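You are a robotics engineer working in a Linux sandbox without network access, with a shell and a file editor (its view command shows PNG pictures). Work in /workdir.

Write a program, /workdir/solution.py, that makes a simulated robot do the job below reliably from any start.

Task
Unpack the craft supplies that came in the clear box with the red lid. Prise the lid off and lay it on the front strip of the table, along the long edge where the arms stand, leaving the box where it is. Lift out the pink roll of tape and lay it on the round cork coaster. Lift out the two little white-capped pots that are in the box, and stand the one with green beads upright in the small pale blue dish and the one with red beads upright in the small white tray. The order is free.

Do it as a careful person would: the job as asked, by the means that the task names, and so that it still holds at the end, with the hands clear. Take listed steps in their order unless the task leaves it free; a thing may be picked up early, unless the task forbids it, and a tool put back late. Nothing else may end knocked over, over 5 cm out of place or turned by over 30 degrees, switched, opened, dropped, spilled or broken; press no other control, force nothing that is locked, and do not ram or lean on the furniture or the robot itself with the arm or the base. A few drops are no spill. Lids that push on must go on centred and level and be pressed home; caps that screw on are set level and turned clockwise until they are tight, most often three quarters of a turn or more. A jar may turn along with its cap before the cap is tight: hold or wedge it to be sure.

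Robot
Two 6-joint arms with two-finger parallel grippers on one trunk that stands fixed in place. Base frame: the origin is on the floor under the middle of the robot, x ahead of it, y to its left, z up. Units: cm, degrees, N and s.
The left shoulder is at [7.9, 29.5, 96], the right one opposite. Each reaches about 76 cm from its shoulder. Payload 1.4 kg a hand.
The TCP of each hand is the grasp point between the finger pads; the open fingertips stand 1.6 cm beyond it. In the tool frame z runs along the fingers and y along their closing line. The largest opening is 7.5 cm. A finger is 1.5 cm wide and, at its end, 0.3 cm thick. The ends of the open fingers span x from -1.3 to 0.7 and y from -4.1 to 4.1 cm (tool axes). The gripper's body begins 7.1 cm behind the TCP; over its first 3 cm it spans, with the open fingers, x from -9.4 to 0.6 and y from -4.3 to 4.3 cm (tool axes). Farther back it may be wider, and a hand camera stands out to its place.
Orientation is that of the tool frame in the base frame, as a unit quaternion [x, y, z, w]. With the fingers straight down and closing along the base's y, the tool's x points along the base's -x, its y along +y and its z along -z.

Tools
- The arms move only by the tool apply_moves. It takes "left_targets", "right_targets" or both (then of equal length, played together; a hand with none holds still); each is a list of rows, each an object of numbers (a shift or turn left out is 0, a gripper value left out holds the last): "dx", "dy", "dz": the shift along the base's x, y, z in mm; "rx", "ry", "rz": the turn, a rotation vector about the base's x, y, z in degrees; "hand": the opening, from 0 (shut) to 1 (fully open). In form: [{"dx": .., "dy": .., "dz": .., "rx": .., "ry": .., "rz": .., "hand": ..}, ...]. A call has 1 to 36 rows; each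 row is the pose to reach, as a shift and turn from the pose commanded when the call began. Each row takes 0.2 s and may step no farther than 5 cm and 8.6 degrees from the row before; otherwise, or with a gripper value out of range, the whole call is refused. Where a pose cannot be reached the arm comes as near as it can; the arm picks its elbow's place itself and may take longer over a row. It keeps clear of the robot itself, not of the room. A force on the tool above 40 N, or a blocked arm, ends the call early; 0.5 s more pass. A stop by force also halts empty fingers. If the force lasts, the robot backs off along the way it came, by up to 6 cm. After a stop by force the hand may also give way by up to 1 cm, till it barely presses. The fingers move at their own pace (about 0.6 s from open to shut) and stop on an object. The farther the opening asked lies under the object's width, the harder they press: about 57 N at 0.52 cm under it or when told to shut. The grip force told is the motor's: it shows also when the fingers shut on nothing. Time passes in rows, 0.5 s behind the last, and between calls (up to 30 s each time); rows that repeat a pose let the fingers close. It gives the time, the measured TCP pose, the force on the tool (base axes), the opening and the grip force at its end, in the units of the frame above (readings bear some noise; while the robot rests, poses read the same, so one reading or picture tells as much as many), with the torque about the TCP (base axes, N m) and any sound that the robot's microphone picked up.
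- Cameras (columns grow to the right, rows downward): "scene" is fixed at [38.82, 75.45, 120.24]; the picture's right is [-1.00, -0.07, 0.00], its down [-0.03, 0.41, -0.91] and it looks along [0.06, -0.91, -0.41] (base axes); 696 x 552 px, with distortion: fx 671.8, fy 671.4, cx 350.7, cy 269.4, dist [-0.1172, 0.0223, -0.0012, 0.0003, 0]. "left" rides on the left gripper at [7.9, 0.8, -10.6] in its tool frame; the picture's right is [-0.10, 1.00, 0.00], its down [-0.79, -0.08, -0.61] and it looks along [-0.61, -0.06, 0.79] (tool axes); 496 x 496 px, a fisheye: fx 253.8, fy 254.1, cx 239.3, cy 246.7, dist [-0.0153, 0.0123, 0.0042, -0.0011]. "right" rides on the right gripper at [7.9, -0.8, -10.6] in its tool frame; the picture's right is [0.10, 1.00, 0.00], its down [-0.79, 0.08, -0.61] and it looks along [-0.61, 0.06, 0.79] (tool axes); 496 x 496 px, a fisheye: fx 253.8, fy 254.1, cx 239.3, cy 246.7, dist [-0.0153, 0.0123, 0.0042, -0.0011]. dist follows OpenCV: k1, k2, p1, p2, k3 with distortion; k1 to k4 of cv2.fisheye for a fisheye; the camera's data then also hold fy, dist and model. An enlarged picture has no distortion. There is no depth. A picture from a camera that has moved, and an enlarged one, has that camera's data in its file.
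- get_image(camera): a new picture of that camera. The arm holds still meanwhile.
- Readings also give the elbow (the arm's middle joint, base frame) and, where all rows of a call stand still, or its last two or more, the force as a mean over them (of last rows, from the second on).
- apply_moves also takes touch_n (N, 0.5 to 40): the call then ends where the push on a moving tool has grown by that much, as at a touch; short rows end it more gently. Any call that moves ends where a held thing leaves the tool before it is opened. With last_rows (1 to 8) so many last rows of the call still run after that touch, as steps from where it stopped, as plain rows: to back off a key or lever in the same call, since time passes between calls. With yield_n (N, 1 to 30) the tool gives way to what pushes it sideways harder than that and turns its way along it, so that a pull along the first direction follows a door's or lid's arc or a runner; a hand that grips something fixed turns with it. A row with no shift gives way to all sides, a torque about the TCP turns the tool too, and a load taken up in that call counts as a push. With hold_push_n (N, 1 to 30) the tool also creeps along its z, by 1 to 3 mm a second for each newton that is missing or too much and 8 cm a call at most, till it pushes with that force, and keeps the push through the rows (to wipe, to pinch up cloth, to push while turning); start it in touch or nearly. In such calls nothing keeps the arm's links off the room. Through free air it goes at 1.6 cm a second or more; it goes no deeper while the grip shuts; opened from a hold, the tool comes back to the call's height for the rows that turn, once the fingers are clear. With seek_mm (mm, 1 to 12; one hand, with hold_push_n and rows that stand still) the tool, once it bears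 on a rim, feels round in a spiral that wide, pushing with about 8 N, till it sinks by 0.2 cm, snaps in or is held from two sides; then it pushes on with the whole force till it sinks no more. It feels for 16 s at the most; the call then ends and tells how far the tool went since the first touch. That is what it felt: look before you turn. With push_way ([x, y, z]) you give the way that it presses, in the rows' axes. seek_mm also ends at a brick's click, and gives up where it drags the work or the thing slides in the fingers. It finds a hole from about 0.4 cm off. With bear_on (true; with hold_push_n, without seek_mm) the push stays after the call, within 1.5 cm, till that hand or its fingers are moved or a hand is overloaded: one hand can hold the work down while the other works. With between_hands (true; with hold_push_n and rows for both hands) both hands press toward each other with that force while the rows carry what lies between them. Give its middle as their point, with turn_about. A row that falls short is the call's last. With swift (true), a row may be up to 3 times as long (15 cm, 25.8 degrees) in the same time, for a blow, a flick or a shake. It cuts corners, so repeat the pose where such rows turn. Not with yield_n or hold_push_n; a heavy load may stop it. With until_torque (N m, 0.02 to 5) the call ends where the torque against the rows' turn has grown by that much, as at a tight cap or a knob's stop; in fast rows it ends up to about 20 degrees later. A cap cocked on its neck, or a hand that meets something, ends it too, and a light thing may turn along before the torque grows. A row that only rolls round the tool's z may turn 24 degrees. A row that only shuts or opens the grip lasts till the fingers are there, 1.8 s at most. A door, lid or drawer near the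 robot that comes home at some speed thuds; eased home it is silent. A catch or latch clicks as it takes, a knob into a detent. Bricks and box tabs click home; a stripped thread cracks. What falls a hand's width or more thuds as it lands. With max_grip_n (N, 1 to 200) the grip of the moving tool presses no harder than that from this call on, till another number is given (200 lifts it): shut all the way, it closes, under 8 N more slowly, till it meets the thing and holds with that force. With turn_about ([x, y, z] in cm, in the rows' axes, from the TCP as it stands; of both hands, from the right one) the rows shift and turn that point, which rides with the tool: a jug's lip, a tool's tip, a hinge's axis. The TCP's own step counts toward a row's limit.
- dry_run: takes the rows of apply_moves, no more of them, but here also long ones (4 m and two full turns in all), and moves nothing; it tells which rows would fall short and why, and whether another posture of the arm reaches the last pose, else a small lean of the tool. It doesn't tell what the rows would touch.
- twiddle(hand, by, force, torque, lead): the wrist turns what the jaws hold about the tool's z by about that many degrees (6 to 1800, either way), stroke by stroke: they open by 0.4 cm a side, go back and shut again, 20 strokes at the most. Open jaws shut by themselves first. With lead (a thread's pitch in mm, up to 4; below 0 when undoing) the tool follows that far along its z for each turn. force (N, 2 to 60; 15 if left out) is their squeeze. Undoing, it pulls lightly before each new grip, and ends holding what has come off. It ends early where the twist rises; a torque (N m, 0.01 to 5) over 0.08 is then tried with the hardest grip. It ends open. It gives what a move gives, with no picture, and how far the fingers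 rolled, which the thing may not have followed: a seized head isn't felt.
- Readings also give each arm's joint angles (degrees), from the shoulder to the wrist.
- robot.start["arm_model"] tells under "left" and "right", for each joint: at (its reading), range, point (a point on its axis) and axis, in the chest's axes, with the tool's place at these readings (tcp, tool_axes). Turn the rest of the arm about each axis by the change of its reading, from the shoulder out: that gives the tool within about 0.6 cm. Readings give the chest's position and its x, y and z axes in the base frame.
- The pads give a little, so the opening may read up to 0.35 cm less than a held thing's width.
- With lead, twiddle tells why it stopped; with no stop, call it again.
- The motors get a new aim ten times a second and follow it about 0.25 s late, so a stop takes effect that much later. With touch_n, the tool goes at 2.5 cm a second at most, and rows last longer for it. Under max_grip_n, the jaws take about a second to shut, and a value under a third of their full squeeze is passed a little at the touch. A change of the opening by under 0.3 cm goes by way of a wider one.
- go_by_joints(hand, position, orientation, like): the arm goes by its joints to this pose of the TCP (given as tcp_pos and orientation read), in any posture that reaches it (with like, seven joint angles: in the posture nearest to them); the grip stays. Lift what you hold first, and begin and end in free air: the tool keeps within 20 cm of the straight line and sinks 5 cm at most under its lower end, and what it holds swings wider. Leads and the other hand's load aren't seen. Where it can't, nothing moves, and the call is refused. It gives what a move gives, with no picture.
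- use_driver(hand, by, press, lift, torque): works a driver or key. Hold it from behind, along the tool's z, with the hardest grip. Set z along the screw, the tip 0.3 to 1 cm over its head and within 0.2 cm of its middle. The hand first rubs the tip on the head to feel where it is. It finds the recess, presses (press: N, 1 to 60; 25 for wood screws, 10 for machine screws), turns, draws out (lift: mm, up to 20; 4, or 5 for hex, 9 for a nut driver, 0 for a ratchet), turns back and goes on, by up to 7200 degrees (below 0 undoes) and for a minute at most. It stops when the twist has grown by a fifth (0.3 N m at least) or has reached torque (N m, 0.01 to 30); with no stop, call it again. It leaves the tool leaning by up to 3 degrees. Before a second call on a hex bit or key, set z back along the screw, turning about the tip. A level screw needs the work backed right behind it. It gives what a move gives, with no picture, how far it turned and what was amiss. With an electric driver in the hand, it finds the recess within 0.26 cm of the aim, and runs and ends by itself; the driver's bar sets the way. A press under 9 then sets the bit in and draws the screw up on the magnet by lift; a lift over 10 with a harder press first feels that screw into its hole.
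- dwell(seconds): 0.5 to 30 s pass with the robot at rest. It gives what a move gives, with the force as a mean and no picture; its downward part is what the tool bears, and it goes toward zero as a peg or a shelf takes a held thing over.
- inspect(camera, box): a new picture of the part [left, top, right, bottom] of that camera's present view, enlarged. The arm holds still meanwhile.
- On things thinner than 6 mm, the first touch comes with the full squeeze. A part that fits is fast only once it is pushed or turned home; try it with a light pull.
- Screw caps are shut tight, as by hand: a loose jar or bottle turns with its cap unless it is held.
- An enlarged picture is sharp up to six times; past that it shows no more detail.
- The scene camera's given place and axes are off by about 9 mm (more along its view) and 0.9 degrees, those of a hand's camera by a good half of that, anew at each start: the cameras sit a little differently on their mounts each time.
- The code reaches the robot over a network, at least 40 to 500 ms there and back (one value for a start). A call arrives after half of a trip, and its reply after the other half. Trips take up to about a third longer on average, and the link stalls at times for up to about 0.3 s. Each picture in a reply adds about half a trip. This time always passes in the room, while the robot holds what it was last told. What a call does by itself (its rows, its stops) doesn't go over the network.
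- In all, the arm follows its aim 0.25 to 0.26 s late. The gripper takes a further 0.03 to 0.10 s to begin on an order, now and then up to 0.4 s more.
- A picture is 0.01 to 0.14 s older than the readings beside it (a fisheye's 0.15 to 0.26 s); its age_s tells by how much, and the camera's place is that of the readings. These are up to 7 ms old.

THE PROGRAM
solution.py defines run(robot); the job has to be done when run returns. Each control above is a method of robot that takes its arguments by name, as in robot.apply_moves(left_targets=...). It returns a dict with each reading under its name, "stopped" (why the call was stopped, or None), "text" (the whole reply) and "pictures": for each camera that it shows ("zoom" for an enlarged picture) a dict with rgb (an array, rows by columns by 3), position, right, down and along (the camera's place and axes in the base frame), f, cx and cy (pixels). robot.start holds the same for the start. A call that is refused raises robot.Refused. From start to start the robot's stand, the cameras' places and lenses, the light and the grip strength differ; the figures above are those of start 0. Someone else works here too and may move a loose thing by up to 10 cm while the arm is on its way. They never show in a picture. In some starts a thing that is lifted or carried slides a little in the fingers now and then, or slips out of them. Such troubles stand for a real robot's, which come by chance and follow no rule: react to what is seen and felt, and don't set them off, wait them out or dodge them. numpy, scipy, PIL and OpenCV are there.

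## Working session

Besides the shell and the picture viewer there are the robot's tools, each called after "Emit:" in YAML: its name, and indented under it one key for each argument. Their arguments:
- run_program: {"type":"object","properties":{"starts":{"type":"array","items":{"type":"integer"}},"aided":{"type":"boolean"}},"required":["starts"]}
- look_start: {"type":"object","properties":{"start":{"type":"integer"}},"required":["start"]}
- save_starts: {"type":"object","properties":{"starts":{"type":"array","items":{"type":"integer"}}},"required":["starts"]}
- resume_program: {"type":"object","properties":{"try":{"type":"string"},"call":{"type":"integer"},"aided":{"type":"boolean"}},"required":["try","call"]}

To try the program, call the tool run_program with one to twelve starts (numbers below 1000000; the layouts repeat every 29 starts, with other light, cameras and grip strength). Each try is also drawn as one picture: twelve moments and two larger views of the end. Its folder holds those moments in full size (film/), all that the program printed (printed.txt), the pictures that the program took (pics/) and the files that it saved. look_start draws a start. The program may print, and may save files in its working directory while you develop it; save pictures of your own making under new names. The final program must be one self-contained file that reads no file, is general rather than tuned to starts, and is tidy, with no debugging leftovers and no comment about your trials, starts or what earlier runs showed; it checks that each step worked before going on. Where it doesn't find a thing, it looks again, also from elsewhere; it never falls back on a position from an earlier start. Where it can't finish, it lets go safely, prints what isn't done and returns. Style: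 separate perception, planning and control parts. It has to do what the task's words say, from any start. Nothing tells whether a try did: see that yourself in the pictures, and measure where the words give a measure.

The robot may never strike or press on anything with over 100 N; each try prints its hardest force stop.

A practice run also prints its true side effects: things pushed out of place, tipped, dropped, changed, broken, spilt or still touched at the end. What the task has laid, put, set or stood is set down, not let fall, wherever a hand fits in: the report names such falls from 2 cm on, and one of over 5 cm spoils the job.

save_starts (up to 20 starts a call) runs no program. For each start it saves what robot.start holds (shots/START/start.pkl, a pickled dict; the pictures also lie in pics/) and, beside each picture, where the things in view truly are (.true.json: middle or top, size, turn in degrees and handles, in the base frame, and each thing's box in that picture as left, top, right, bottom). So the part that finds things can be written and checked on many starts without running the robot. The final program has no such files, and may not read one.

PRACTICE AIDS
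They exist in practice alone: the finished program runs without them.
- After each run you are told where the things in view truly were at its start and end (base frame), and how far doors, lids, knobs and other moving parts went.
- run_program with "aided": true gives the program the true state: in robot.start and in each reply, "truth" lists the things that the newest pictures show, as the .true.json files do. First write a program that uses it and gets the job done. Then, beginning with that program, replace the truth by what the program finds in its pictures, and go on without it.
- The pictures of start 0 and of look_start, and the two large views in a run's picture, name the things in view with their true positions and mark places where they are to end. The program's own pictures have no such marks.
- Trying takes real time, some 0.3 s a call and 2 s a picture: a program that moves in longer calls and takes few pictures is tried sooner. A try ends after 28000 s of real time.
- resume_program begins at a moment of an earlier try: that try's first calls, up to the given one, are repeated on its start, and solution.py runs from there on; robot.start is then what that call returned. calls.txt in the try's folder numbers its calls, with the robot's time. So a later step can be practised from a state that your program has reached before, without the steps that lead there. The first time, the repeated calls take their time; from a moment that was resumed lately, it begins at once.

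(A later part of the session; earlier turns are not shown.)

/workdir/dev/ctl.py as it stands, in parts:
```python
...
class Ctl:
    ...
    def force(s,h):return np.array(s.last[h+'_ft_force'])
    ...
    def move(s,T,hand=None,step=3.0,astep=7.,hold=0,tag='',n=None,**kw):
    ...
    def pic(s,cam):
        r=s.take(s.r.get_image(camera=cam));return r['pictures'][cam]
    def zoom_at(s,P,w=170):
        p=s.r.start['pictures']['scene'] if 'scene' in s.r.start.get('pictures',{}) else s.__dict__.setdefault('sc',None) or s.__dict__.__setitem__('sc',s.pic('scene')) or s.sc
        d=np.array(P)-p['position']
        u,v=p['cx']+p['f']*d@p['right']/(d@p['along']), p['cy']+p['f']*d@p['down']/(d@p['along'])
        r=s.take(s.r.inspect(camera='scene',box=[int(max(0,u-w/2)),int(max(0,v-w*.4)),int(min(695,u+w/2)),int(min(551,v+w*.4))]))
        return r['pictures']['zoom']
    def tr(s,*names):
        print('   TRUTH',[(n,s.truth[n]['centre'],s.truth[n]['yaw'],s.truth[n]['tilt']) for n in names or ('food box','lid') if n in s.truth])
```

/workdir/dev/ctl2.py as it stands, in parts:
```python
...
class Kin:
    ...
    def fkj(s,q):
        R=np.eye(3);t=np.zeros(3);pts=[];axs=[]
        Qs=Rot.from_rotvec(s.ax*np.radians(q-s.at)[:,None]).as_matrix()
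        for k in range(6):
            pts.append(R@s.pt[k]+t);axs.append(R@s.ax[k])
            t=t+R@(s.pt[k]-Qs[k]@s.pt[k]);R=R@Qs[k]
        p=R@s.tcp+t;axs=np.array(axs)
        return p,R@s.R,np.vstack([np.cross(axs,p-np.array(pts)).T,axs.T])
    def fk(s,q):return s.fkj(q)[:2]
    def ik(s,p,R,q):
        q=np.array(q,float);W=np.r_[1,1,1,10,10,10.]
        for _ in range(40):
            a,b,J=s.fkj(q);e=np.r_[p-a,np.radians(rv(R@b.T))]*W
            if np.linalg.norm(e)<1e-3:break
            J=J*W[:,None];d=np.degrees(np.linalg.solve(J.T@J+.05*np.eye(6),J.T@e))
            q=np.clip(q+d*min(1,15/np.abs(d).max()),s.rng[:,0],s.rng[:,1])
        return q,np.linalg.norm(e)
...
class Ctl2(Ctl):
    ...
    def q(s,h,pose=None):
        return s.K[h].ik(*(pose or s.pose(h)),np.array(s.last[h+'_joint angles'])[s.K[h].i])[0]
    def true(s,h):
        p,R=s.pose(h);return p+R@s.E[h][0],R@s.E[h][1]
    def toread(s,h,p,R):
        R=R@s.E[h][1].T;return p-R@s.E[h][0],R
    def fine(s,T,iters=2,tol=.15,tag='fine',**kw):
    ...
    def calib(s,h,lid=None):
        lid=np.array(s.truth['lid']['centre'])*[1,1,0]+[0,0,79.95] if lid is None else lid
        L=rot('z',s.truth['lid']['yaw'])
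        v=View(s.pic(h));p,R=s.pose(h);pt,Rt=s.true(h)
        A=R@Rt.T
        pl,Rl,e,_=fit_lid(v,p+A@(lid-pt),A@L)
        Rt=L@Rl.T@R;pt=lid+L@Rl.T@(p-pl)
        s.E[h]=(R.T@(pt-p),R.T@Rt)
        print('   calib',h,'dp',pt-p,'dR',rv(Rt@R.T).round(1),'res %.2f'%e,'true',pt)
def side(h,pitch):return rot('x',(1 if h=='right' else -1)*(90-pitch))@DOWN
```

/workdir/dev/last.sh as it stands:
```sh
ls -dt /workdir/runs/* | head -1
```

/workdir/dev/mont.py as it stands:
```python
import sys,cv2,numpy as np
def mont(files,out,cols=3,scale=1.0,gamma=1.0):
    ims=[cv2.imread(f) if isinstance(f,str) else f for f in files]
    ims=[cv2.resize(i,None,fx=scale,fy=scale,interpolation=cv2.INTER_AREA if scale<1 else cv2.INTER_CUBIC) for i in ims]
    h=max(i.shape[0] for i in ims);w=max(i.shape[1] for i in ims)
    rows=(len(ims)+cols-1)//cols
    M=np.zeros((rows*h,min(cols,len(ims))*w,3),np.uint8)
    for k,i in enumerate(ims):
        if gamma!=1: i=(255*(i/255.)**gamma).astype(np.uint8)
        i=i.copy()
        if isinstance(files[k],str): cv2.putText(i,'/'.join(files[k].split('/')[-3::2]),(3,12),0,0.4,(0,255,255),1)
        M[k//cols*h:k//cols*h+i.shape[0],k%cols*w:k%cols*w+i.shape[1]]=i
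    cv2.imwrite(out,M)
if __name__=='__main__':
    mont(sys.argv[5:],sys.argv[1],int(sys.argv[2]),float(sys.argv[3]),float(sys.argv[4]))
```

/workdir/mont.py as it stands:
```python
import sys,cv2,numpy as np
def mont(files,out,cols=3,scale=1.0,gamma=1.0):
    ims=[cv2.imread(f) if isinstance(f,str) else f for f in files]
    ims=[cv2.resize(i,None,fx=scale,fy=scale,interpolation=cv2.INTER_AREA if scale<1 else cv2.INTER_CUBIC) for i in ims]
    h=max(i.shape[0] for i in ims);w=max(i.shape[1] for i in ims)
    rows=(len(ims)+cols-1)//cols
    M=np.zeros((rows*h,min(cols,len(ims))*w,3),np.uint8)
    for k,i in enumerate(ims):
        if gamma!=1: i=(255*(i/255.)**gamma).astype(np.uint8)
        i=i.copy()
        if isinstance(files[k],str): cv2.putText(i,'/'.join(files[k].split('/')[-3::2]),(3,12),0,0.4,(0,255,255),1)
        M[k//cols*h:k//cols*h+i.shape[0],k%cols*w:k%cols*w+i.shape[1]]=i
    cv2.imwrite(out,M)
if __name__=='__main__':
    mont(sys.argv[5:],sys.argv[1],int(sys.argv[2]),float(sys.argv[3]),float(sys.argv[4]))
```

View /tmp/m.png

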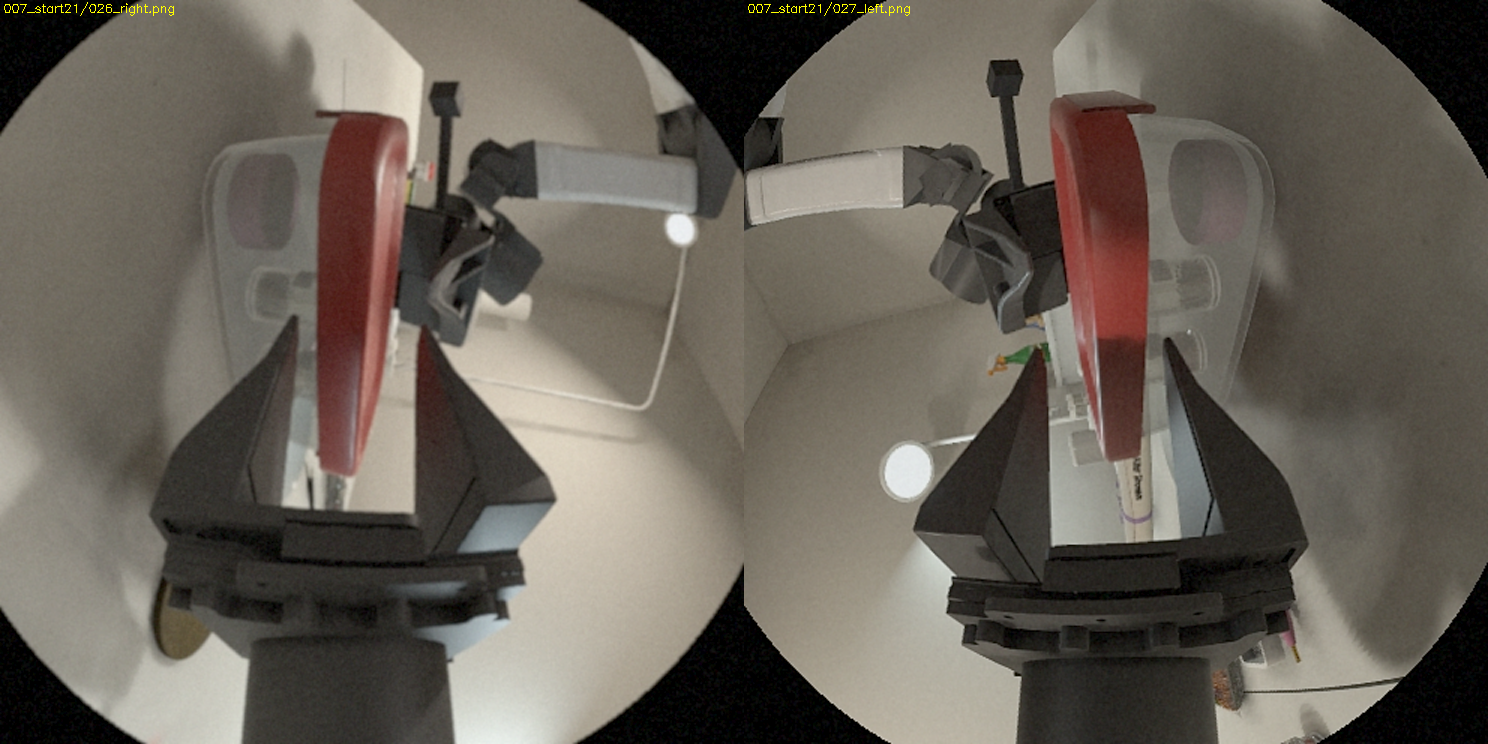

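```bash
cd /workdir; cat >> dev/ctl2.py <<'E'
KP=np.array([75,75,75,10,30,10.])
def loaded(c,h,p,R,pt,F):
    p,R=c.toread(h,p,R);k=c.K[h];q,e=k.ik(p,R,c.q(h));J=k.fkj(q)[2];J[:3]/=100
    if e>.1:print('IK miss',h,e,q)
    tau=J.T@np.r_[F,np.cross(R@pt/100,F)]
    return k.fk(np.clip(q+c.bias[h]+np.degrees(tau/KP),k.rng[:,0]+.3,k.rng[:,1]-.3))
E
cat > solution.py <<'E'
import sys;sys.path.insert(0,'/workdir/dev')
from ctl2 import *
def run(robot):
    c=Ctl2(robot,False)
    b=np.array(c.truth['food box']['centre']);b[2]=0
    H={'right':-1,'left':1}
    tip=lambda h,o:np.array([-.3,H[h]*o/2,1.6])
    def at(h,y,z,o,th=10,x=0):
        R=side(h,th);return b+[x,H[h]*y,z]-R@tip(h,o),R
    def press(P,o,th,z=78.95,o0=None,**kw):
        r=c.move({h:loaded(c,h,*at(h,4.1,z,o,th),tip(h,o),np.array([0,-H[h]*P,0])) for h in H},hand={h:(o0/7.5,o/7.5) for h in H} if o0 else None,**kw)
        print('P',P,'th',th,r['stopped'] or '',*[f"| {h[0]} tip{c.true(h)[0]+c.true(h)[1]@tip(h,c.last[h+'_opening'])-b} th{np.degrees(np.arcsin(-c.true(h)[1][2,2])):.0f} F{c.force(h).round(0)} o{c.last[h+'_opening']}" for h in H])
    o=3.6
    c.fine({h:at(h,10,88,o) for h in H},hand={h:o/7.5 for h in H},iters=1)
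    c.fine({h:at(h,8,83,o) for h in H},iters=1)
    for h in H:c.calib(h)
    c.fine({h:at(h,6.5,81,o) for h in H})
    for h in H:c.calib(h)
    c.fine({h:at(h,5.6,78.2,o) for h in H})
    c.fine({h:at(h,4.2,78.2,o) for h in H},step=.4)
    press(3,o,10,78.2,n=2)
    press(3,1.7,10,o0=o,n=6,hold=2,max_grip_n=8)
    c.pic('right');c.pic('left');c.tr()
    press(25,1.7,10,n=8)
    press(25,4.2,10,o0=1.7,n=8)
    c.pic('right');c.pic('left');c.tr()
    for th in (18,26,34,42):
        press(25,4.2,th,n=5)
        c.pic('right');c.tr()
        if c.last['stopped']:break
    c.pic('left');c.zoom_at(b+[0,0,78],170)
E
```

```text
(no output)
```

Emit:
run_program:
  starts: [21]
  aided: true

```text
start 21: the program ran to its end; ended at 30 s after 30 calls; force stops 0; side effects: kit box is still touched; kit box/cap is still touched; picture: runs/008_start21/film.png
truly, at the start (base frame, cm): food box middle [41.0, -3.0, 77.0], turned 0.0 degrees; roll of washi tape middle [36.5, -3.0, 75.1], turned -90.0 degrees; round cork coaster middle [53.0, -15.0, 74.2], turned -90.0 degrees; pot of green drills middle [41.2, -3.0, 76.6], turned -90.0 degrees; small glazed dish middle [55.2, -2.8, 74.8], turned -90.0 degrees; pot of red drills middle [45.8, -3.0, 76.6], turned -90.0 degrees; white drill tray middle [57.0, 8.5, 74.5], turned -96.0 degrees; lid middle [41.0, -3.0, 79.9], turned 0.0 degrees; pink drill pen middle [52.0, 7.5, 74.6], turned -87.0 degrees; lid of the clear wax pot middle [54.8, 19.0, 75.4], turned -90.0 degrees; piece of pink wax middle [54.8, 19.0, 74.8], turned -40.0 degrees; clear wax pot middle [54.8, 19.0, 74.7], turned -90.0 degrees; lid of the clear wax pot middle [56.5, 23.5, 75.4], turned -90.0 degrees; piece of pink wax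 middle [56.5, 23.5, 74.8], turned -65.0 degrees; clear wax pot middle [56.5, 23.5, 74.7], turned -90.0 degrees; blue drill pen middle [53.5, -35.0, 74.6], turned -102.0 degrees
truly, at the end (base frame, cm): food box middle [41.3, -2.6, 77.0], turned -1.0 degrees; roll of washi tape middle [36.8, -2.5, 75.1], turned -91.0 degrees; round cork coaster middle [53.0, -15.0, 74.2], turned -90.0 degrees; pot of green drills middle [41.5, -2.6, 76.6], turned -91.0 degrees; small glazed dish middle [55.2, -2.8, 74.8], turned -90.0 degrees; pot of red drills middle [46.1, -2.6, 76.6], turned -91.0 degrees; white drill tray middle [57.0, 8.5, 74.5], turned -96.0 degrees; lid middle [41.2, -2.6, 80.5], turned -1.0 degrees; lid of the pot of red drills middle [46.1, -2.7, 78.7], turned -91.0 degrees; multi-placer of the pink drill pen middle [52.3, 1.5, 74.4], turned -87.0 degrees; pink drill pen middle [52.0, 7.5, 74.6], turned -87.0 degrees; lid of the clear wax pot middle [54.8, 19.0, 75.4], turned -90.0 degrees; piece of pink wax middle [54.8, 19.0, 74.8], turned -40.0 degrees; clear wax pot middle [54.8, 19.0, 74.7], turned -90.0 degrees; lid of the clear wax pot middle [56.5, 23.5, 75.4], turned -90.0 degrees; piece of pink wax middle [56.5, 23.5, 74.8], turned -65.0 degrees
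   calib right dp [ 0.46  0.22 -0.59] dR [-1.4 -0.9  0.4] res 0.16 true [ 41.19 -12.15  84.71]
   calib left dp [ 0.65 -0.8  -1.13] dR [ 2.8 -3.   0.4] res 0.11 true [41.    5.54 83.87]
   calib right dp [ 0.54  0.15 -0.53] dR [-1.6 -0.7 -0.1] res 0.18 true [ 40.86 -10.87  82.97]
   calib left dp [ 0.8  -0.97 -1.09] dR [ 2.4 -3.   0.6] res 0.14 true [40.98  4.61 83.19]
P 3 th 10  | r tip[ 0.25 -4.17 78.22] th10 F[ 0. -2. -0.] o3.59 | l tip[ 0.08  4.11 78.22] th10 F[ 1.  3. -2.] o3.62
P 3 th 10  | r tip[ 0.16 -4.19 79.1 ] th10 F[-1. -6.  2.] o1.81 | l tip[ 0.09  4.2  79.09] th10 F[-1.  4. -1.] o1.78
   TRUTH [('food box', [41.2, -2.8, 77.0], -1.0, 0), ('lid', [41.2, -2.8, 79.9], -1.0, 0)]
   TXT ['heard: pop']
P 25 th 10  | r tip[-0.11 -3.77 79.21] th10 F[ -1. -18.  -3.] o1.81 | l tip[-0.22  3.77 79.18] th10 F[-1. 23.  0.] o1.78
   TXT ['heard: snap']
P 25 th 10  | r tip[-0.17 -3.69 79.02] th9 F[  1. -19.  -1.] o4.24 | l tip[-0.2   3.81 79.15] th9 F[ 1. 23. -2.] o4.24
   TRUTH [('food box', [41.2, -2.7, 77.1], -1.0, 1), ('lid', [41.2, -2.7, 80.0], -1.0, 1)]
P 25 th 18  | r tip[-0.01 -3.5  79.11] th18 F[ -1. -20.   0.] o4.24 | l tip[ 0.02  3.76 79.09] th18 F[-0. 22. -1.] o4.24
   TRUTH [('food box', [41.1, -2.6, 77.0], -1.0, 0), ('lid', [41.1, -2.6, 79.9], -1.0, 0)]
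   TXT ['heard: pop']
P 25 th 26  | r tip[ 0.1  -3.43 79.11] th27 F[ -2. -20.   2.] o4.27 | l tip[ 0.32  3.65 79.  ] th27 F[-0. 21. -1.] o4.27
   TRUTH [('food box', [41.2, -2.6, 77.0], -1.0, 0), ('lid', [41.1, -2.6, 80.1], -1.0, 0)]
P 25 th 34  | r tip[ 0.17 -3.33 79.09] th35 F[ -2. -20.   1.] o4.29 | l tip[ 0.5   3.64 78.86] th36 F[-7. 21.  2.] o4.29
   TRUTH [('food box', [41.2, -2.6, 77.0], -1.0, 0), ('lid', [41.1, -2.6, 80.3], -1.0, 2)]
P 25 th 42  | r tip[ 0.33 -3.25 79.04] th44 F[ -4. -20.   2.] o4.29 | l tip[ 0.76  3.6  78.77] th44 F[-2. 19.  0.] o4.32
   TRUTH [('food box', [41.3, -2.6, 77.0], -1.0, 0), ('lid', [41.2, -2.6, 80.5], -1.0, 3)]
```

```bash
cd /workdir; R=$(sh dev/last.sh); python3 mont.py /tmp/m.png 4 0.75 0.7 $(ls $R/pics/*.png | tail -n 10 | grep -v zoom | tail -n 8)
```

```text
(no output)
```

View /tmp/m.png

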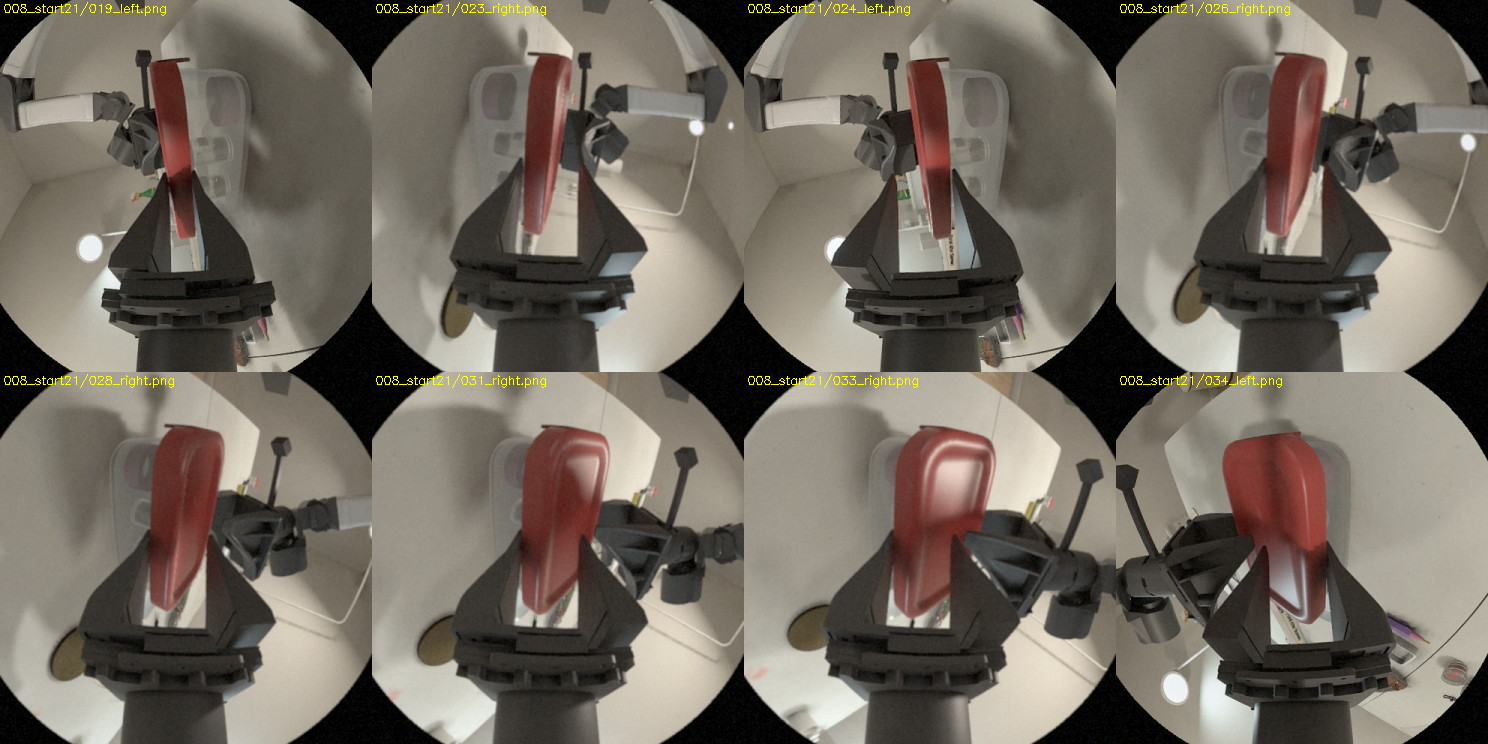

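```bash
cd /workdir; cat > solution.py <<'E'
import sys;sys.path.insert(0,'/workdir/dev')
from ctl2 import *
def run(robot):
    c=Ctl2(robot,False)
    b=np.array(c.truth['food box']['centre']);b[2]=0
    H={'right':-1,'left':1}
    tip=lambda h,o:np.array([-.3,H[h]*o/2,1.6])
    def at(h,y,z,o,th=10,x=0):
        R=side(h,th);return b+[x,H[h]*y,z]-R@tip(h,o),R
    def press(P,o,th,z=78.8,o0=None,y=4.1,hs=H,**kw):
        r=c.move({h:loaded(c,h,*at(h,y,z,o,th),tip(h,o),np.array([0,-H[h]*P,0])) for h in hs},hand={h:(o0/7.5,o/7.5) for h in hs} if o0 else None,**kw)
        print('P',P,'th',th,r['stopped'] or '',*[f"| {h[0]} tip{c.true(h)[0]+c.true(h)[1]@tip(h,c.last[h+'_opening'])-b} F{c.force(h).round(0)} o{c.last[h+'_opening']}" for h in hs])
    o=4.2
    c.fine({h:at(h,10,88,o) for h in H},hand={h:o/7.5 for h in H},iters=1)
    c.fine({h:at(h,8,83,o) for h in H},iters=1)
    for h in H:c.calib(h)
    c.fine({h:at(h,6.5,81,o) for h in H})
    for h in H:c.calib(h)
    c.fine({h:at(h,5.6,78.5,o) for h in H})
    c.fine({h:at(h,4.5,78.5,o) for h in H},step=.4)
    c.fine({h:at(h,4.3,78.9,o) for h in H},step=.4)
    press(20,o,10,n=6)
    for th in (16,22,28,34):
        press(20,o,th,n=4)
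    c.pic('right');c.tr()
    press(20,o,10,n=12)
    press(0,o,10,n=6,y=4.4)
    c.fine({h:at(h,4.4,78.2,o) for h in H},step=.4)
    c.pic('right');c.tr()
    c.fine({'left':at('left',8,78.4,o),'right':at('right',4.3,78.5,o)},step=1)
    press(0,1.6,10,o0=o,z=79.1,y=4.3,n=6,hs=['right'])
    c.move({},hand={'right':0},n=2)
    for y,z in((4.4,79.8),(4.6,80.5),(4.8,81.2),(5,82.5),(5,86)):
        c.fine({'right':at('right',y,z,1.8)},step=.5,iters=1);c.pic('left');c.tr()
    c.pic('right');c.zoom_at(b+[0,0,78],170)
E
```

```text
(no output)
```

Emit:
run_program:
  starts: [21]
  aided: true

```text
start 21: the program ran to its end; ended at 41 s after 40 calls; force stops 0; side effects: kit box is still touched; kit box/cap is still touched; picture: runs/009_start21/film.png
truly, at the start (base frame, cm): food box middle [41.0, -3.0, 77.0], turned 0.0 degrees; roll of washi tape middle [36.5, -3.0, 75.1], turned -90.0 degrees; round cork coaster middle [53.0, -15.0, 74.2], turned -90.0 degrees; pot of green drills middle [41.2, -3.0, 76.6], turned -90.0 degrees; small glazed dish middle [55.2, -2.8, 74.8], turned -90.0 degrees; pot of red drills middle [45.8, -3.0, 76.6], turned -90.0 degrees; white drill tray middle [57.0, 8.5, 74.5], turned -96.0 degrees; lid middle [41.0, -3.0, 79.9], turned 0.0 degrees; pink drill pen middle [52.0, 7.5, 74.6], turned -87.0 degrees; lid of the clear wax pot middle [54.8, 19.0, 75.4], turned -90.0 degrees; piece of pink wax middle [54.8, 19.0, 74.8], turned -40.0 degrees; clear wax pot middle [54.8, 19.0, 74.7], turned -90.0 degrees; lid of the clear wax pot middle [56.5, 23.5, 75.4], turned -90.0 degrees; piece of pink wax middle [56.5, 23.5, 74.8], turned -65.0 degrees; clear wax pot middle [56.5, 23.5, 74.7], turned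 -90.0 degrees; blue drill pen middle [53.5, -35.0, 74.6], turned -102.0 degrees
truly, at the end (base frame, cm): food box middle [41.5, -3.7, 82.8], turned -1.0 degrees; roll of washi tape middle [36.9, -3.8, 80.9], turned -92.0 degrees; round cork coaster middle [53.0, -15.0, 74.2], turned -90.0 degrees; pot of green drills middle [41.7, -3.7, 82.5], turned -91.0 degrees; small glazed dish middle [55.2, -2.8, 74.8], turned -90.0 degrees; pot of red drills middle [46.3, -3.8, 82.5], turned -91.0 degrees; white drill tray middle [57.0, 8.5, 74.5], turned -96.0 degrees; lid middle [41.4, -3.4, 86.0], turned -1.0 degrees; lid of the pot of green drills middle [41.6, -3.5, 84.5], turned -91.0 degrees; lid of the pot of red drills middle [46.3, -3.6, 84.6], turned -91.0 degrees; pink drill pen middle [52.0, 7.5, 74.6], turned -87.0 degrees; multi-placer of the pink drill pen middle [52.3, 1.5, 74.4], turned -87.0 degrees; lid of the clear wax pot middle [54.8, 19.0, 75.4], turned -90.0 degrees; piece of pink wax middle [54.8, 19.0, 74.8], turned -40.0 degrees; clear wax pot middle [54.8, 19.0, 74.7], turned -90.0 degrees; lid of the clear wax pot middle [56.5, 23.5, 75.4], turned -90.0 degrees
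   calib right dp [ 0.48 -0.   -0.43] dR [-1.8 -1.   0. ] res 0.18 true [ 41.39 -12.33  85.13]
   calib left dp [ 0.7  -0.82 -1.08] dR [ 2.8 -2.9  0.1] res 0.12 true [41.25  5.47 84.43]
   calib right dp [ 0.64  0.15 -0.46] dR [-1.6 -0.9 -0.5] res 0.22 true [ 40.92 -10.51  83.22]
   calib left dp [ 0.88 -0.81 -0.97] dR [ 2.7 -2.8  0.3] res 0.15 true [40.97  4.75 83.55]
P 20 th 10  | r tip[-0.09 -3.89 78.84] F[ -3. -16.   0.] o4.24 | l tip[-0.16  3.93 78.94] F[-1. 19. -2.] o4.24
P 20 th 16  | r tip[-0.02 -3.74 78.94] F[ -2. -14.   0.] o4.21 | l tip[-0.08  3.9  78.89] F[-5. 19.  1.] o4.24
P 20 th 22  | r tip[ 0.07 -3.67 78.95] F[  1. -17.  -0.] o4.24 | l tip[ 0.2   3.78 78.91] F[-4. 17.  1.] o4.24
P 20 th 28  | r tip[ 0.14 -3.62 78.93] F[ -3. -17.   1.] o4.24 | l tip[ 0.35  3.7  78.81] F[-2. 18.  0.] o4.27
   TXT ['heard: pop']
P 20 th 34  | r tip[ 0.22 -3.58 78.9 ] F[ -3. -15.   1.] o4.24 | l tip[ 0.55  3.64 78.76] F[-1. 17.  0.] o4.27
   TRUTH [('food box', [41.3, -2.8, 77.0], -1.0, 0), ('lid', [41.3, -2.8, 80.1], -1.0, 0)]
P 20 th 10  | r tip[ 0.63 -3.9  78.77] F[ -1. -19.   2.] o4.24 | l tip[ 0.72  3.96 78.95] F[ 1. 20.  2.] o4.24
P 0 th 10  | r tip[ 0.36 -4.35 78.76] F[-1. -0.  0.] o4.21 | l tip[ 0.31  4.4  79.12] F[-0.  1.  2.] o4.21
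   TRUTH [('food box', [41.5, -2.9, 77.0], 0.0, 0), ('lid', [41.5, -2.9, 80.1], 0.0, 0)]
P 0 th 10  | r tip[ 0.18 -4.26 79.57] F[ 1. -0.  1.] o1.76
   TRUTH [('food box', [41.1, -2.7, 77.2], -1.0, 2), ('lid', [41.1, -2.6, 80.3], -1.0, 4)]
   TRUTH [('food box', [41.1, -3.0, 77.4], -1.0, 5), ('lid', [41.1, -2.8, 80.5], -1.0, 7)]
   TRUTH [('food box', [40.9, -3.6, 77.6], -1.0, 7), ('lid', [40.9, -3.3, 80.8], -1.0, 8)]
   TRUTH [('food box', [41.5, -3.6, 79.3], -1.0, 7), ('lid', [41.5, -3.3, 82.4], -1.0, 8)]
   TRUTH [('food box', [41.5, -3.7, 82.8], -1.0, 7), ('lid', [41.4, -3.4, 86.0], -1.0, 8)]
```

```bash
cd /workdir; R=$(sh dev/last.sh); python3 mont.py /tmp/m.png 3 0.9 0.7 $(ls $R/pics/*.png | tail -n 7 | sed 1d )
```

```text
(no output)
```

View /tmp/m.png

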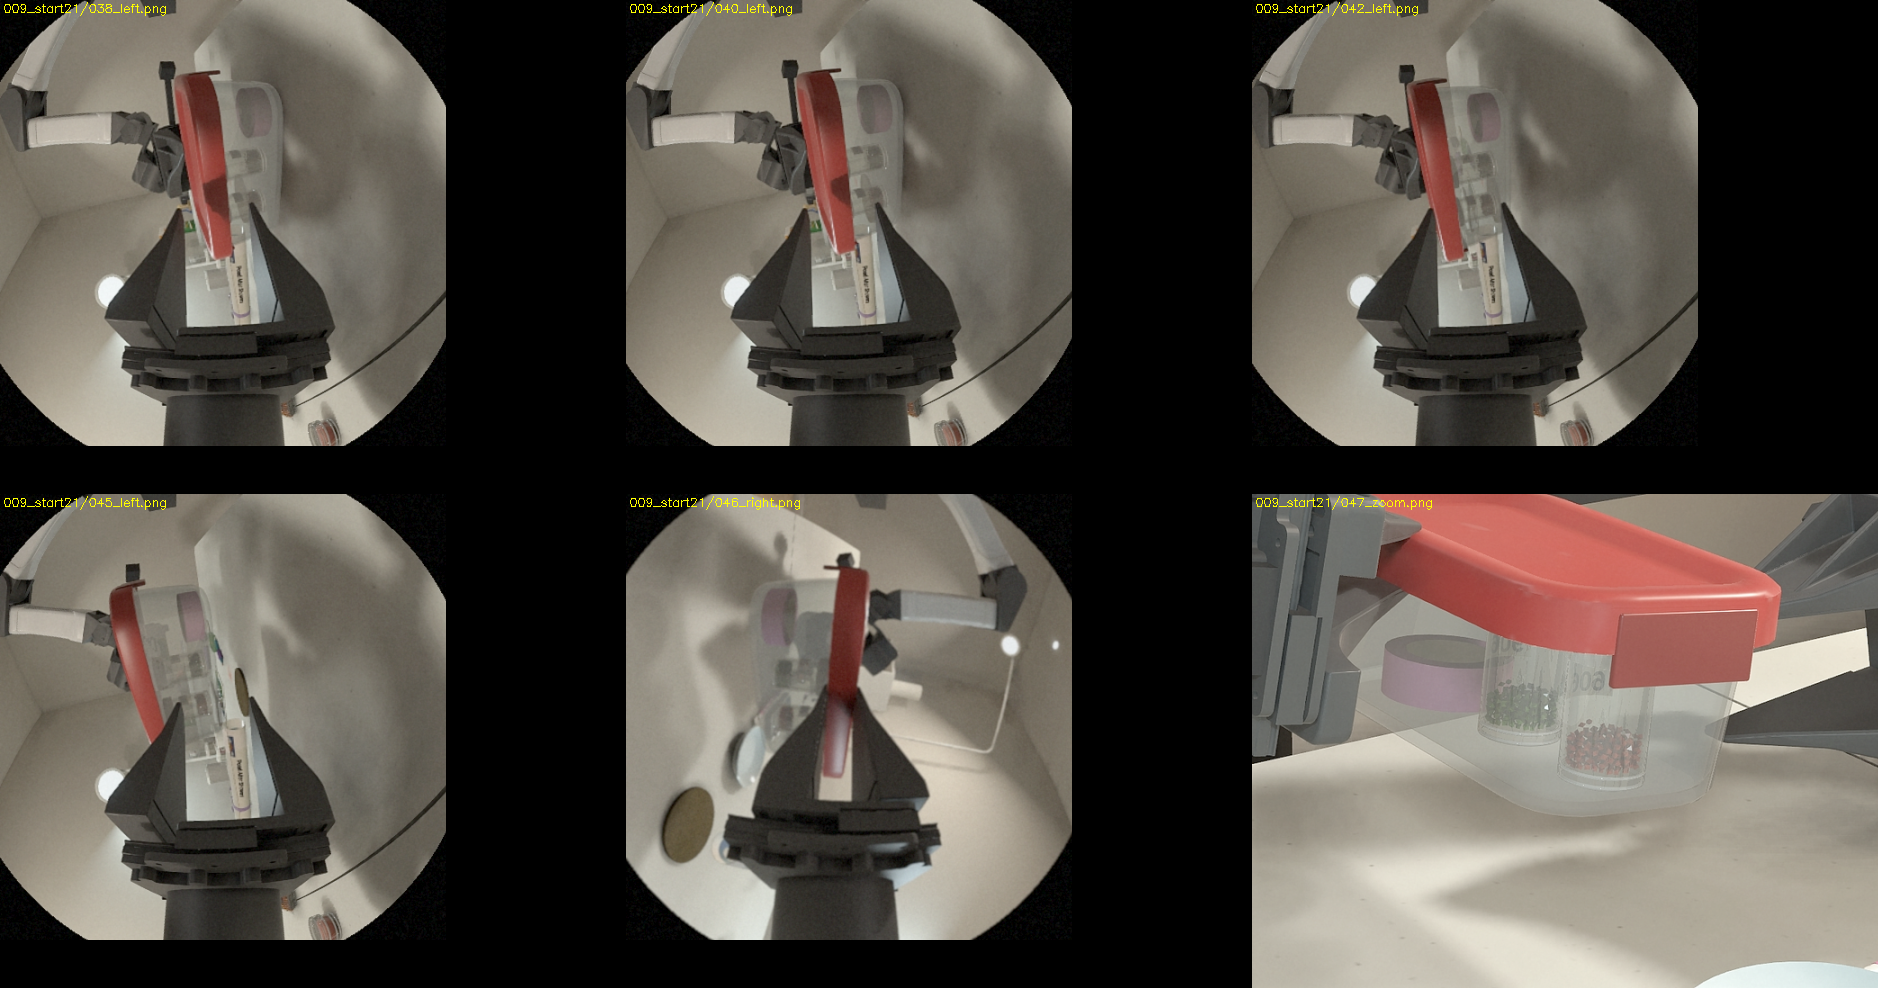

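```bash
cd /workdir; cat > dev/exp.py <<'E'
from ctl2 import *
H={'right':-1,'left':1}
tip=lambda h,o:np.array([-.3,H[h]*o/2,1.6])
class Exp(Ctl2):
    def at(c,h,y,z,o,th=10,x=0):
        R=side(h,th);return c.b+[x,H[h]*y,z]-R@tip(h,o),R
    def press(c,P,o,th,z=78.9,o0=None,y=4.1,hs=H,**kw):
        r=c.move({h:loaded(c,h,*c.at(h,y,z,o,th),tip(h,o),np.array([0,-H[h]*P,0])) for h in hs},hand={h:(o0/7.5,o/7.5) for h in hs} if o0 else None,**kw)
        print('P',P,'th',th,r['stopped'] or '',*[f"|{h[0]} {c.true(h)[0]+c.true(h)[1]@tip(h,c.last[h+'_opening'])-c.b} F{c.force(h).round(0)} o{c.last[h+'_opening']}" for h in hs])
    def begin(c,o):
        c.b=np.array(c.truth['food box']['centre'])*[1,1,0];at=c.at
        c.fine({h:at(h,10,88,o) for h in H},hand={h:o/7.5 for h in H},iters=1)
        c.fine({h:at(h,8,83,o) for h in H},iters=1)
        for h in H:c.calib(h)
        c.fine({h:at(h,6.5,81,o) for h in H})
        for h in H:c.calib(h)
        c.fine({h:at(h,5.6,78.5,o) for h in H})
        c.fine({h:at(h,4.5,78.5,o) for h in H},step=.4)
        c.fine({h:at(h,4.3,79.0,o) for h in H},step=.4)
E
sed -i "s/        print('   calib'/        if s.v:print('   calib'/" dev/ctl2.py
cat > solution.py <<'E'
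import sys;sys.path.insert(0,'/workdir/dev')
from exp import *
def run(robot):
    c=Exp(robot,False);o=4.6;c.begin(o);at=c.at;press=c.press
    press(20,o,10,n=6)
    for th in (22,34,42):
        press(20,o,th,n=8)
    c.pic('right');c.tr()
    press(20,o,10,n=12)
    press(0,o,10,n=6,y=4.4)
    c.fine({h:at(h,4.5,78.4,o) for h in H},step=.4)
    c.pic('right');c.tr()
    for z in (79.6,80.2,81,82.5):
        c.fine({h:at(h,4.55,z,o) for h in H},step=.3);c.pic('left');c.tr()
    c.pic('right');c.zoom_at(c.b+[0,0,78],170)
E
```

```text
(no output)
```

Emit:
run_program:
  starts: [21]
  aided: true

```text
start 21: the program ran to its end; ended at 42 s after 37 calls; force stops 0; side effects: kit box was pushed out of place; kit box is still touched; kit box/cap is still touched; picture: runs/010_start21/film.png
truly, at the start (base frame, cm): food box middle [41.0, -3.0, 77.0], turned 0.0 degrees; roll of washi tape middle [36.5, -3.0, 75.1], turned -90.0 degrees; round cork coaster middle [53.0, -15.0, 74.2], turned -90.0 degrees; pot of green drills middle [41.2, -3.0, 76.6], turned -90.0 degrees; small glazed dish middle [55.2, -2.8, 74.8], turned -90.0 degrees; pot of red drills middle [45.8, -3.0, 76.6], turned -90.0 degrees; white drill tray middle [57.0, 8.5, 74.5], turned -96.0 degrees; lid middle [41.0, -3.0, 79.9], turned 0.0 degrees; pink drill pen middle [52.0, 7.5, 74.6], turned -87.0 degrees; lid of the clear wax pot middle [54.8, 19.0, 75.4], turned -90.0 degrees; piece of pink wax middle [54.8, 19.0, 74.8], turned -40.0 degrees; clear wax pot middle [54.8, 19.0, 74.7], turned -90.0 degrees; lid of the clear wax pot middle [56.5, 23.5, 75.4], turned -90.0 degrees; piece of pink wax middle [56.5, 23.5, 74.8], turned -65.0 degrees; clear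 wax pot middle [56.5, 23.5, 74.7], turned -90.0 degrees; blue drill pen middle [53.5, -35.0, 74.6], turned -102.0 degrees
truly, at the end (base frame, cm): food box middle [41.1, -2.9, 80.0], turned -1.0 degrees; roll of washi tape middle [36.3, -2.8, 79.0], turned -91.0 degrees; round cork coaster middle [53.0, -15.0, 74.2], turned -90.0 degrees; pot of green drills middle [41.2, -2.9, 79.6], turned -91.0 degrees; small glazed dish middle [55.2, -2.8, 74.8], turned -90.0 degrees; pot of red drills middle [45.8, -2.9, 78.7], turned -91.0 degrees; white drill tray middle [57.0, 8.5, 74.5], turned -96.0 degrees; lid middle [41.7, -2.9, 83.3], turned -1.0 degrees; lid of the pot of green drills middle [41.6, -2.9, 81.6], turned -91.0 degrees; multi-placer of the pink drill pen middle [52.3, 1.5, 74.4], turned -87.0 degrees; pink drill pen middle [52.0, 7.5, 74.6], turned -87.0 degrees; lid of the clear wax pot middle [54.8, 19.0, 75.4], turned -90.0 degrees; piece of pink wax middle [54.8, 19.0, 74.8], turned -40.0 degrees; clear wax pot middle [54.8, 19.0, 74.7], turned -90.0 degrees; lid of the clear wax pot middle [56.5, 23.5, 75.4], turned -90.0 degrees; piece of pink wax middle [56.5, 23.5, 74.8], turned -65.0 degrees
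P 20 th 10  |r [-0.04 -3.85 79.09] F[ -4. -14.  -1.] o4.62 |l [-0.17  3.94 78.94] F[-2. 19. -0.] o4.62
   TXT ['heard: pop']
P 20 th 22  |r [ 0.12 -3.65 79.15] F[ -2. -16.   1.] o4.62 |l [ 0.19  3.78 79.01] F[-1. 18. -0.] o4.64
P 20 th 34  |r [ 0.24 -3.59 79.08] F[ -4. -16.   1.] o4.67 |l [ 0.51  3.61 78.89] F[-1. 17.  0.] o4.67
P 20 th 42  |r [ 0.39 -3.51 79.01] F[ -2. -15.   1.] o4.67 |l [ 0.77  3.58 78.76] F[-3. 16.  0.] o4.7
   TRUTH [('food box', [41.3, -2.8, 77.0], -1.0, 0), ('lid', [41.3, -2.9, 80.4], -1.0, 3)]
P 20 th 10  |r [ 0.79 -4.02 79.02] F[ -1. -17.   2.] o4.64 |l [ 0.68  3.82 78.99] F[-1. 19.  3.] o4.64
P 0 th 10  |r [ 0.2  -4.36 78.91] F[ 1. -0. -1.] o4.59 |l [ 0.04  4.42 78.7 ] F[ 1. -2. -2.] o4.59
   TRUTH [('food box', [41.4, -2.9, 77.0], -1.0, 0), ('lid', [41.4, -3.0, 80.1], -1.0, 0)]
   TRUTH [('food box', [41.5, -2.9, 77.0], 1.0, 0), ('lid', [41.5, -2.9, 80.3], 1.0, 2)]
   TRUTH [('food box', [41.2, -2.9, 77.4], -1.0, 3), ('lid', [41.3, -2.9, 80.7], -1.0, 1)]
   TRUTH [('food box', [41.0, -2.9, 78.4], -1.0, 10), ('lid', [41.6, -2.9, 81.7], -1.0, 7)]
   TRUTH [('food box', [41.1, -2.9, 80.0], -1.0, 10), ('lid', [41.7, -2.9, 83.3], -1.0, 9)]
```

```bash
cd /workdir; R=$(sh dev/last.sh); python3 mont.py /tmp/m.png 3 1 0.7 $(ls $R/pics/*.png | tail -n 3 )
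```

```text
(no output)
```

View /tmp/m.png

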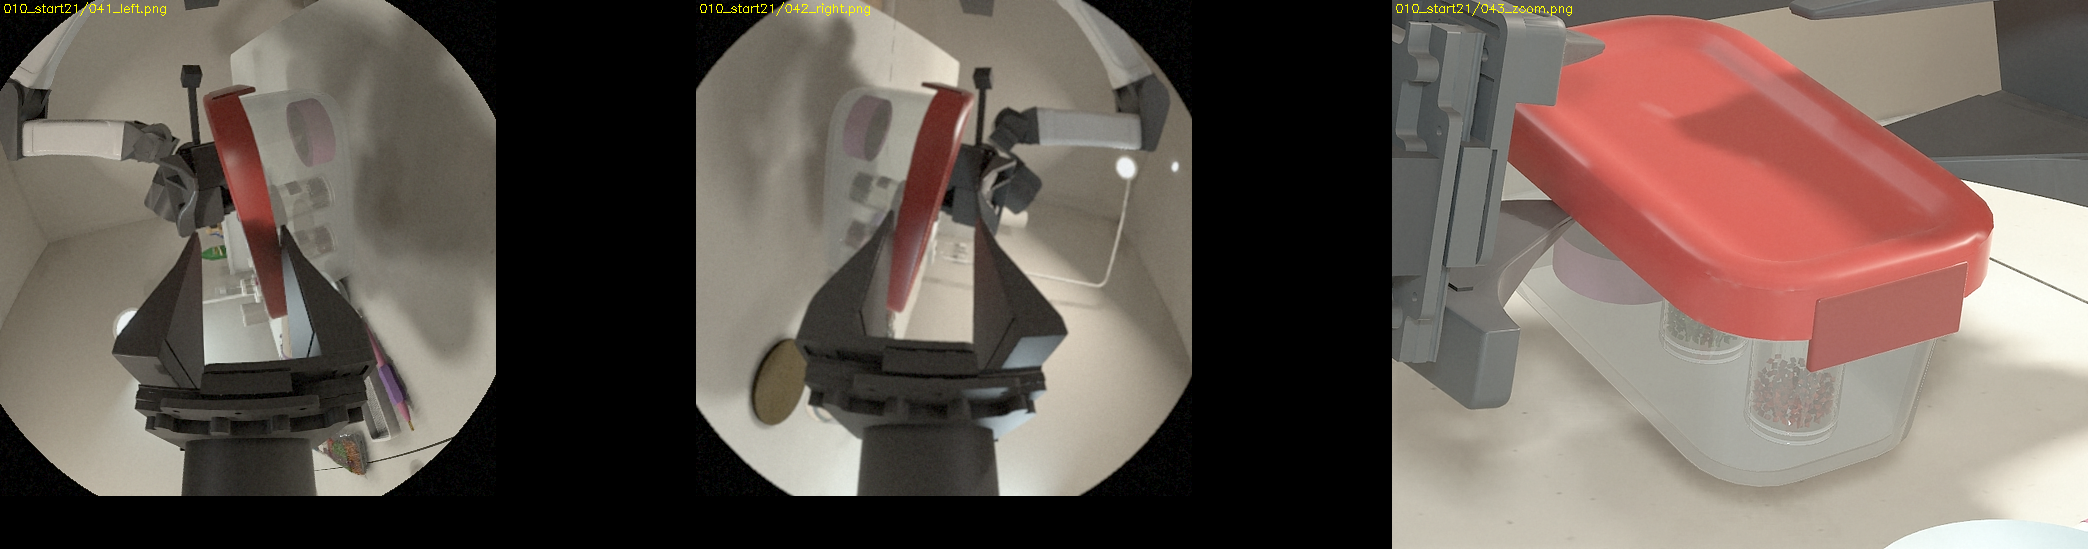

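View /workdir/runs/010_start21/film.png

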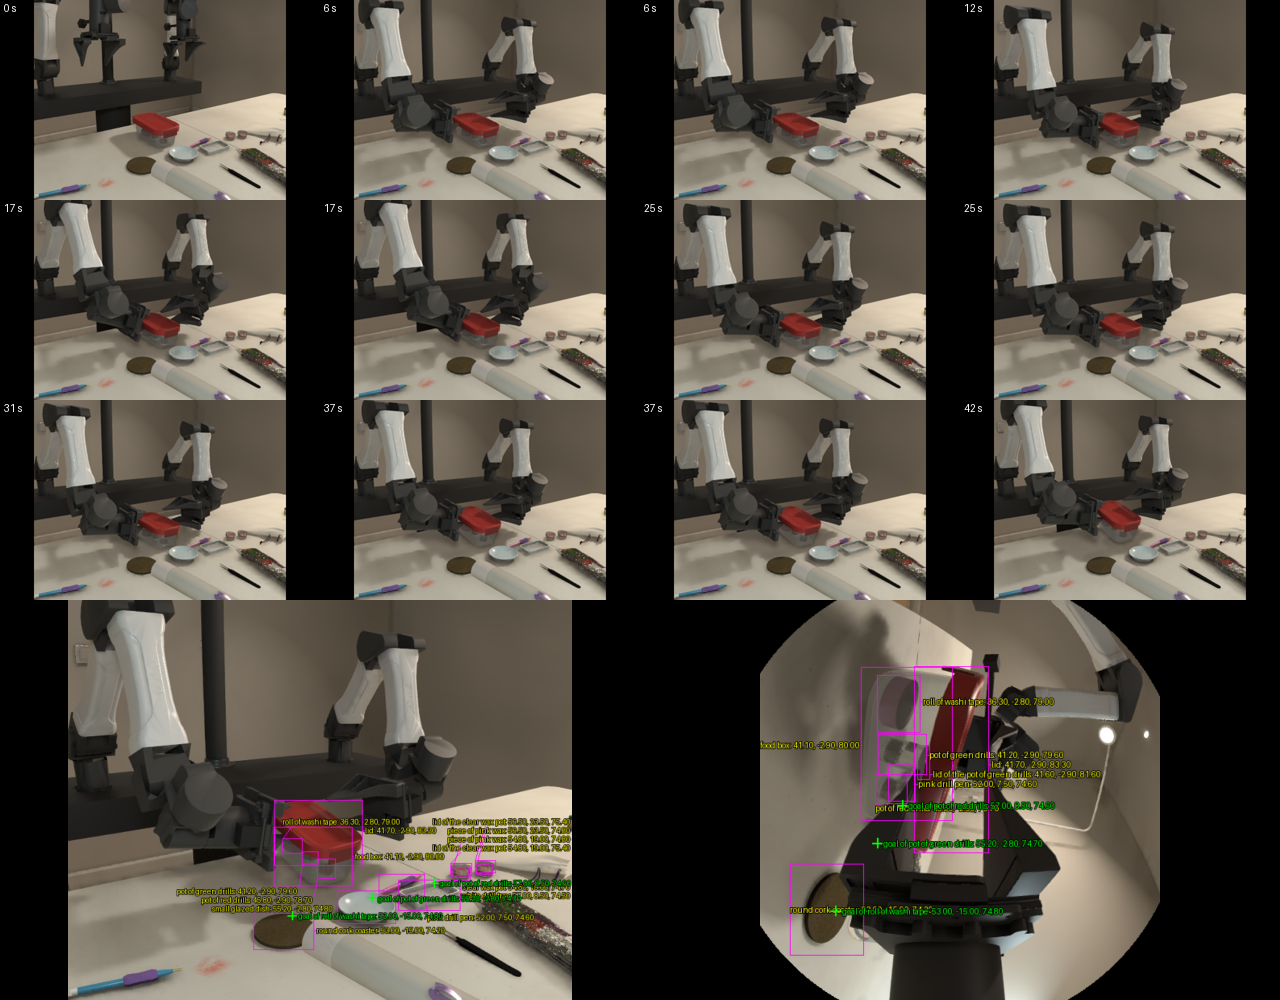

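```bash
cd /workdir; cat > solution.py <<'E'
import sys;sys.path.insert(0,'/workdir/dev')
from exp import *
def run(robot):
    c=Exp(robot,False);o=4.6;c.begin(o);at=c.at;press=c.press
    press(10,o,10,n=6)
    for th in (22,34):
        press(10,o,th,n=8)
    c.pic('right');c.tr()
    press(0,o,34,n=6,y=4.2)
    c.fine({h:at(h,6.5,79,o,34) for h in H},step=.5,iters=1)
    c.fine({h:at(h,7,81,0,40) for h in H},hand={h:0 for h in H},iters=1)
    for h in H:c.calib(h,np.array(c.truth['lid']['centre']))
    c.b=np.array(c.truth['lid']['centre'])*[1,1,0]
    c.fine({h:at(h,5.6,79.9,0,40) for h in H},step=.5)
    press(8,0,40,z=79.9,y=5.1,n=6);c.pic('right');c.tr()
    for z in (81,83):
        press(8,0,40,z=z,y=5.1,n=6);c.pic('right');c.tr()
    c.zoom_at(c.b+[0,0,78],170)
    c.b+=[-4,-22,0]
    press(8,0,45,z=83,y=5.1,n=16);c.pic('right');c.tr()
    press(8,0,45,z=76,y=5.1,n=10);c.pic('right');c.tr()
    press(8,0,45,z=74.2,y=5.1,n=6);c.pic('right');c.tr()
    press(0,0,45,z=75.2,y=6,n=6);c.pic('right');c.tr()
    press(0,0,45,z=88,y=8,n=6);c.pic('left');c.pic('scene');c.tr()
E
```

```text
(no output)
```

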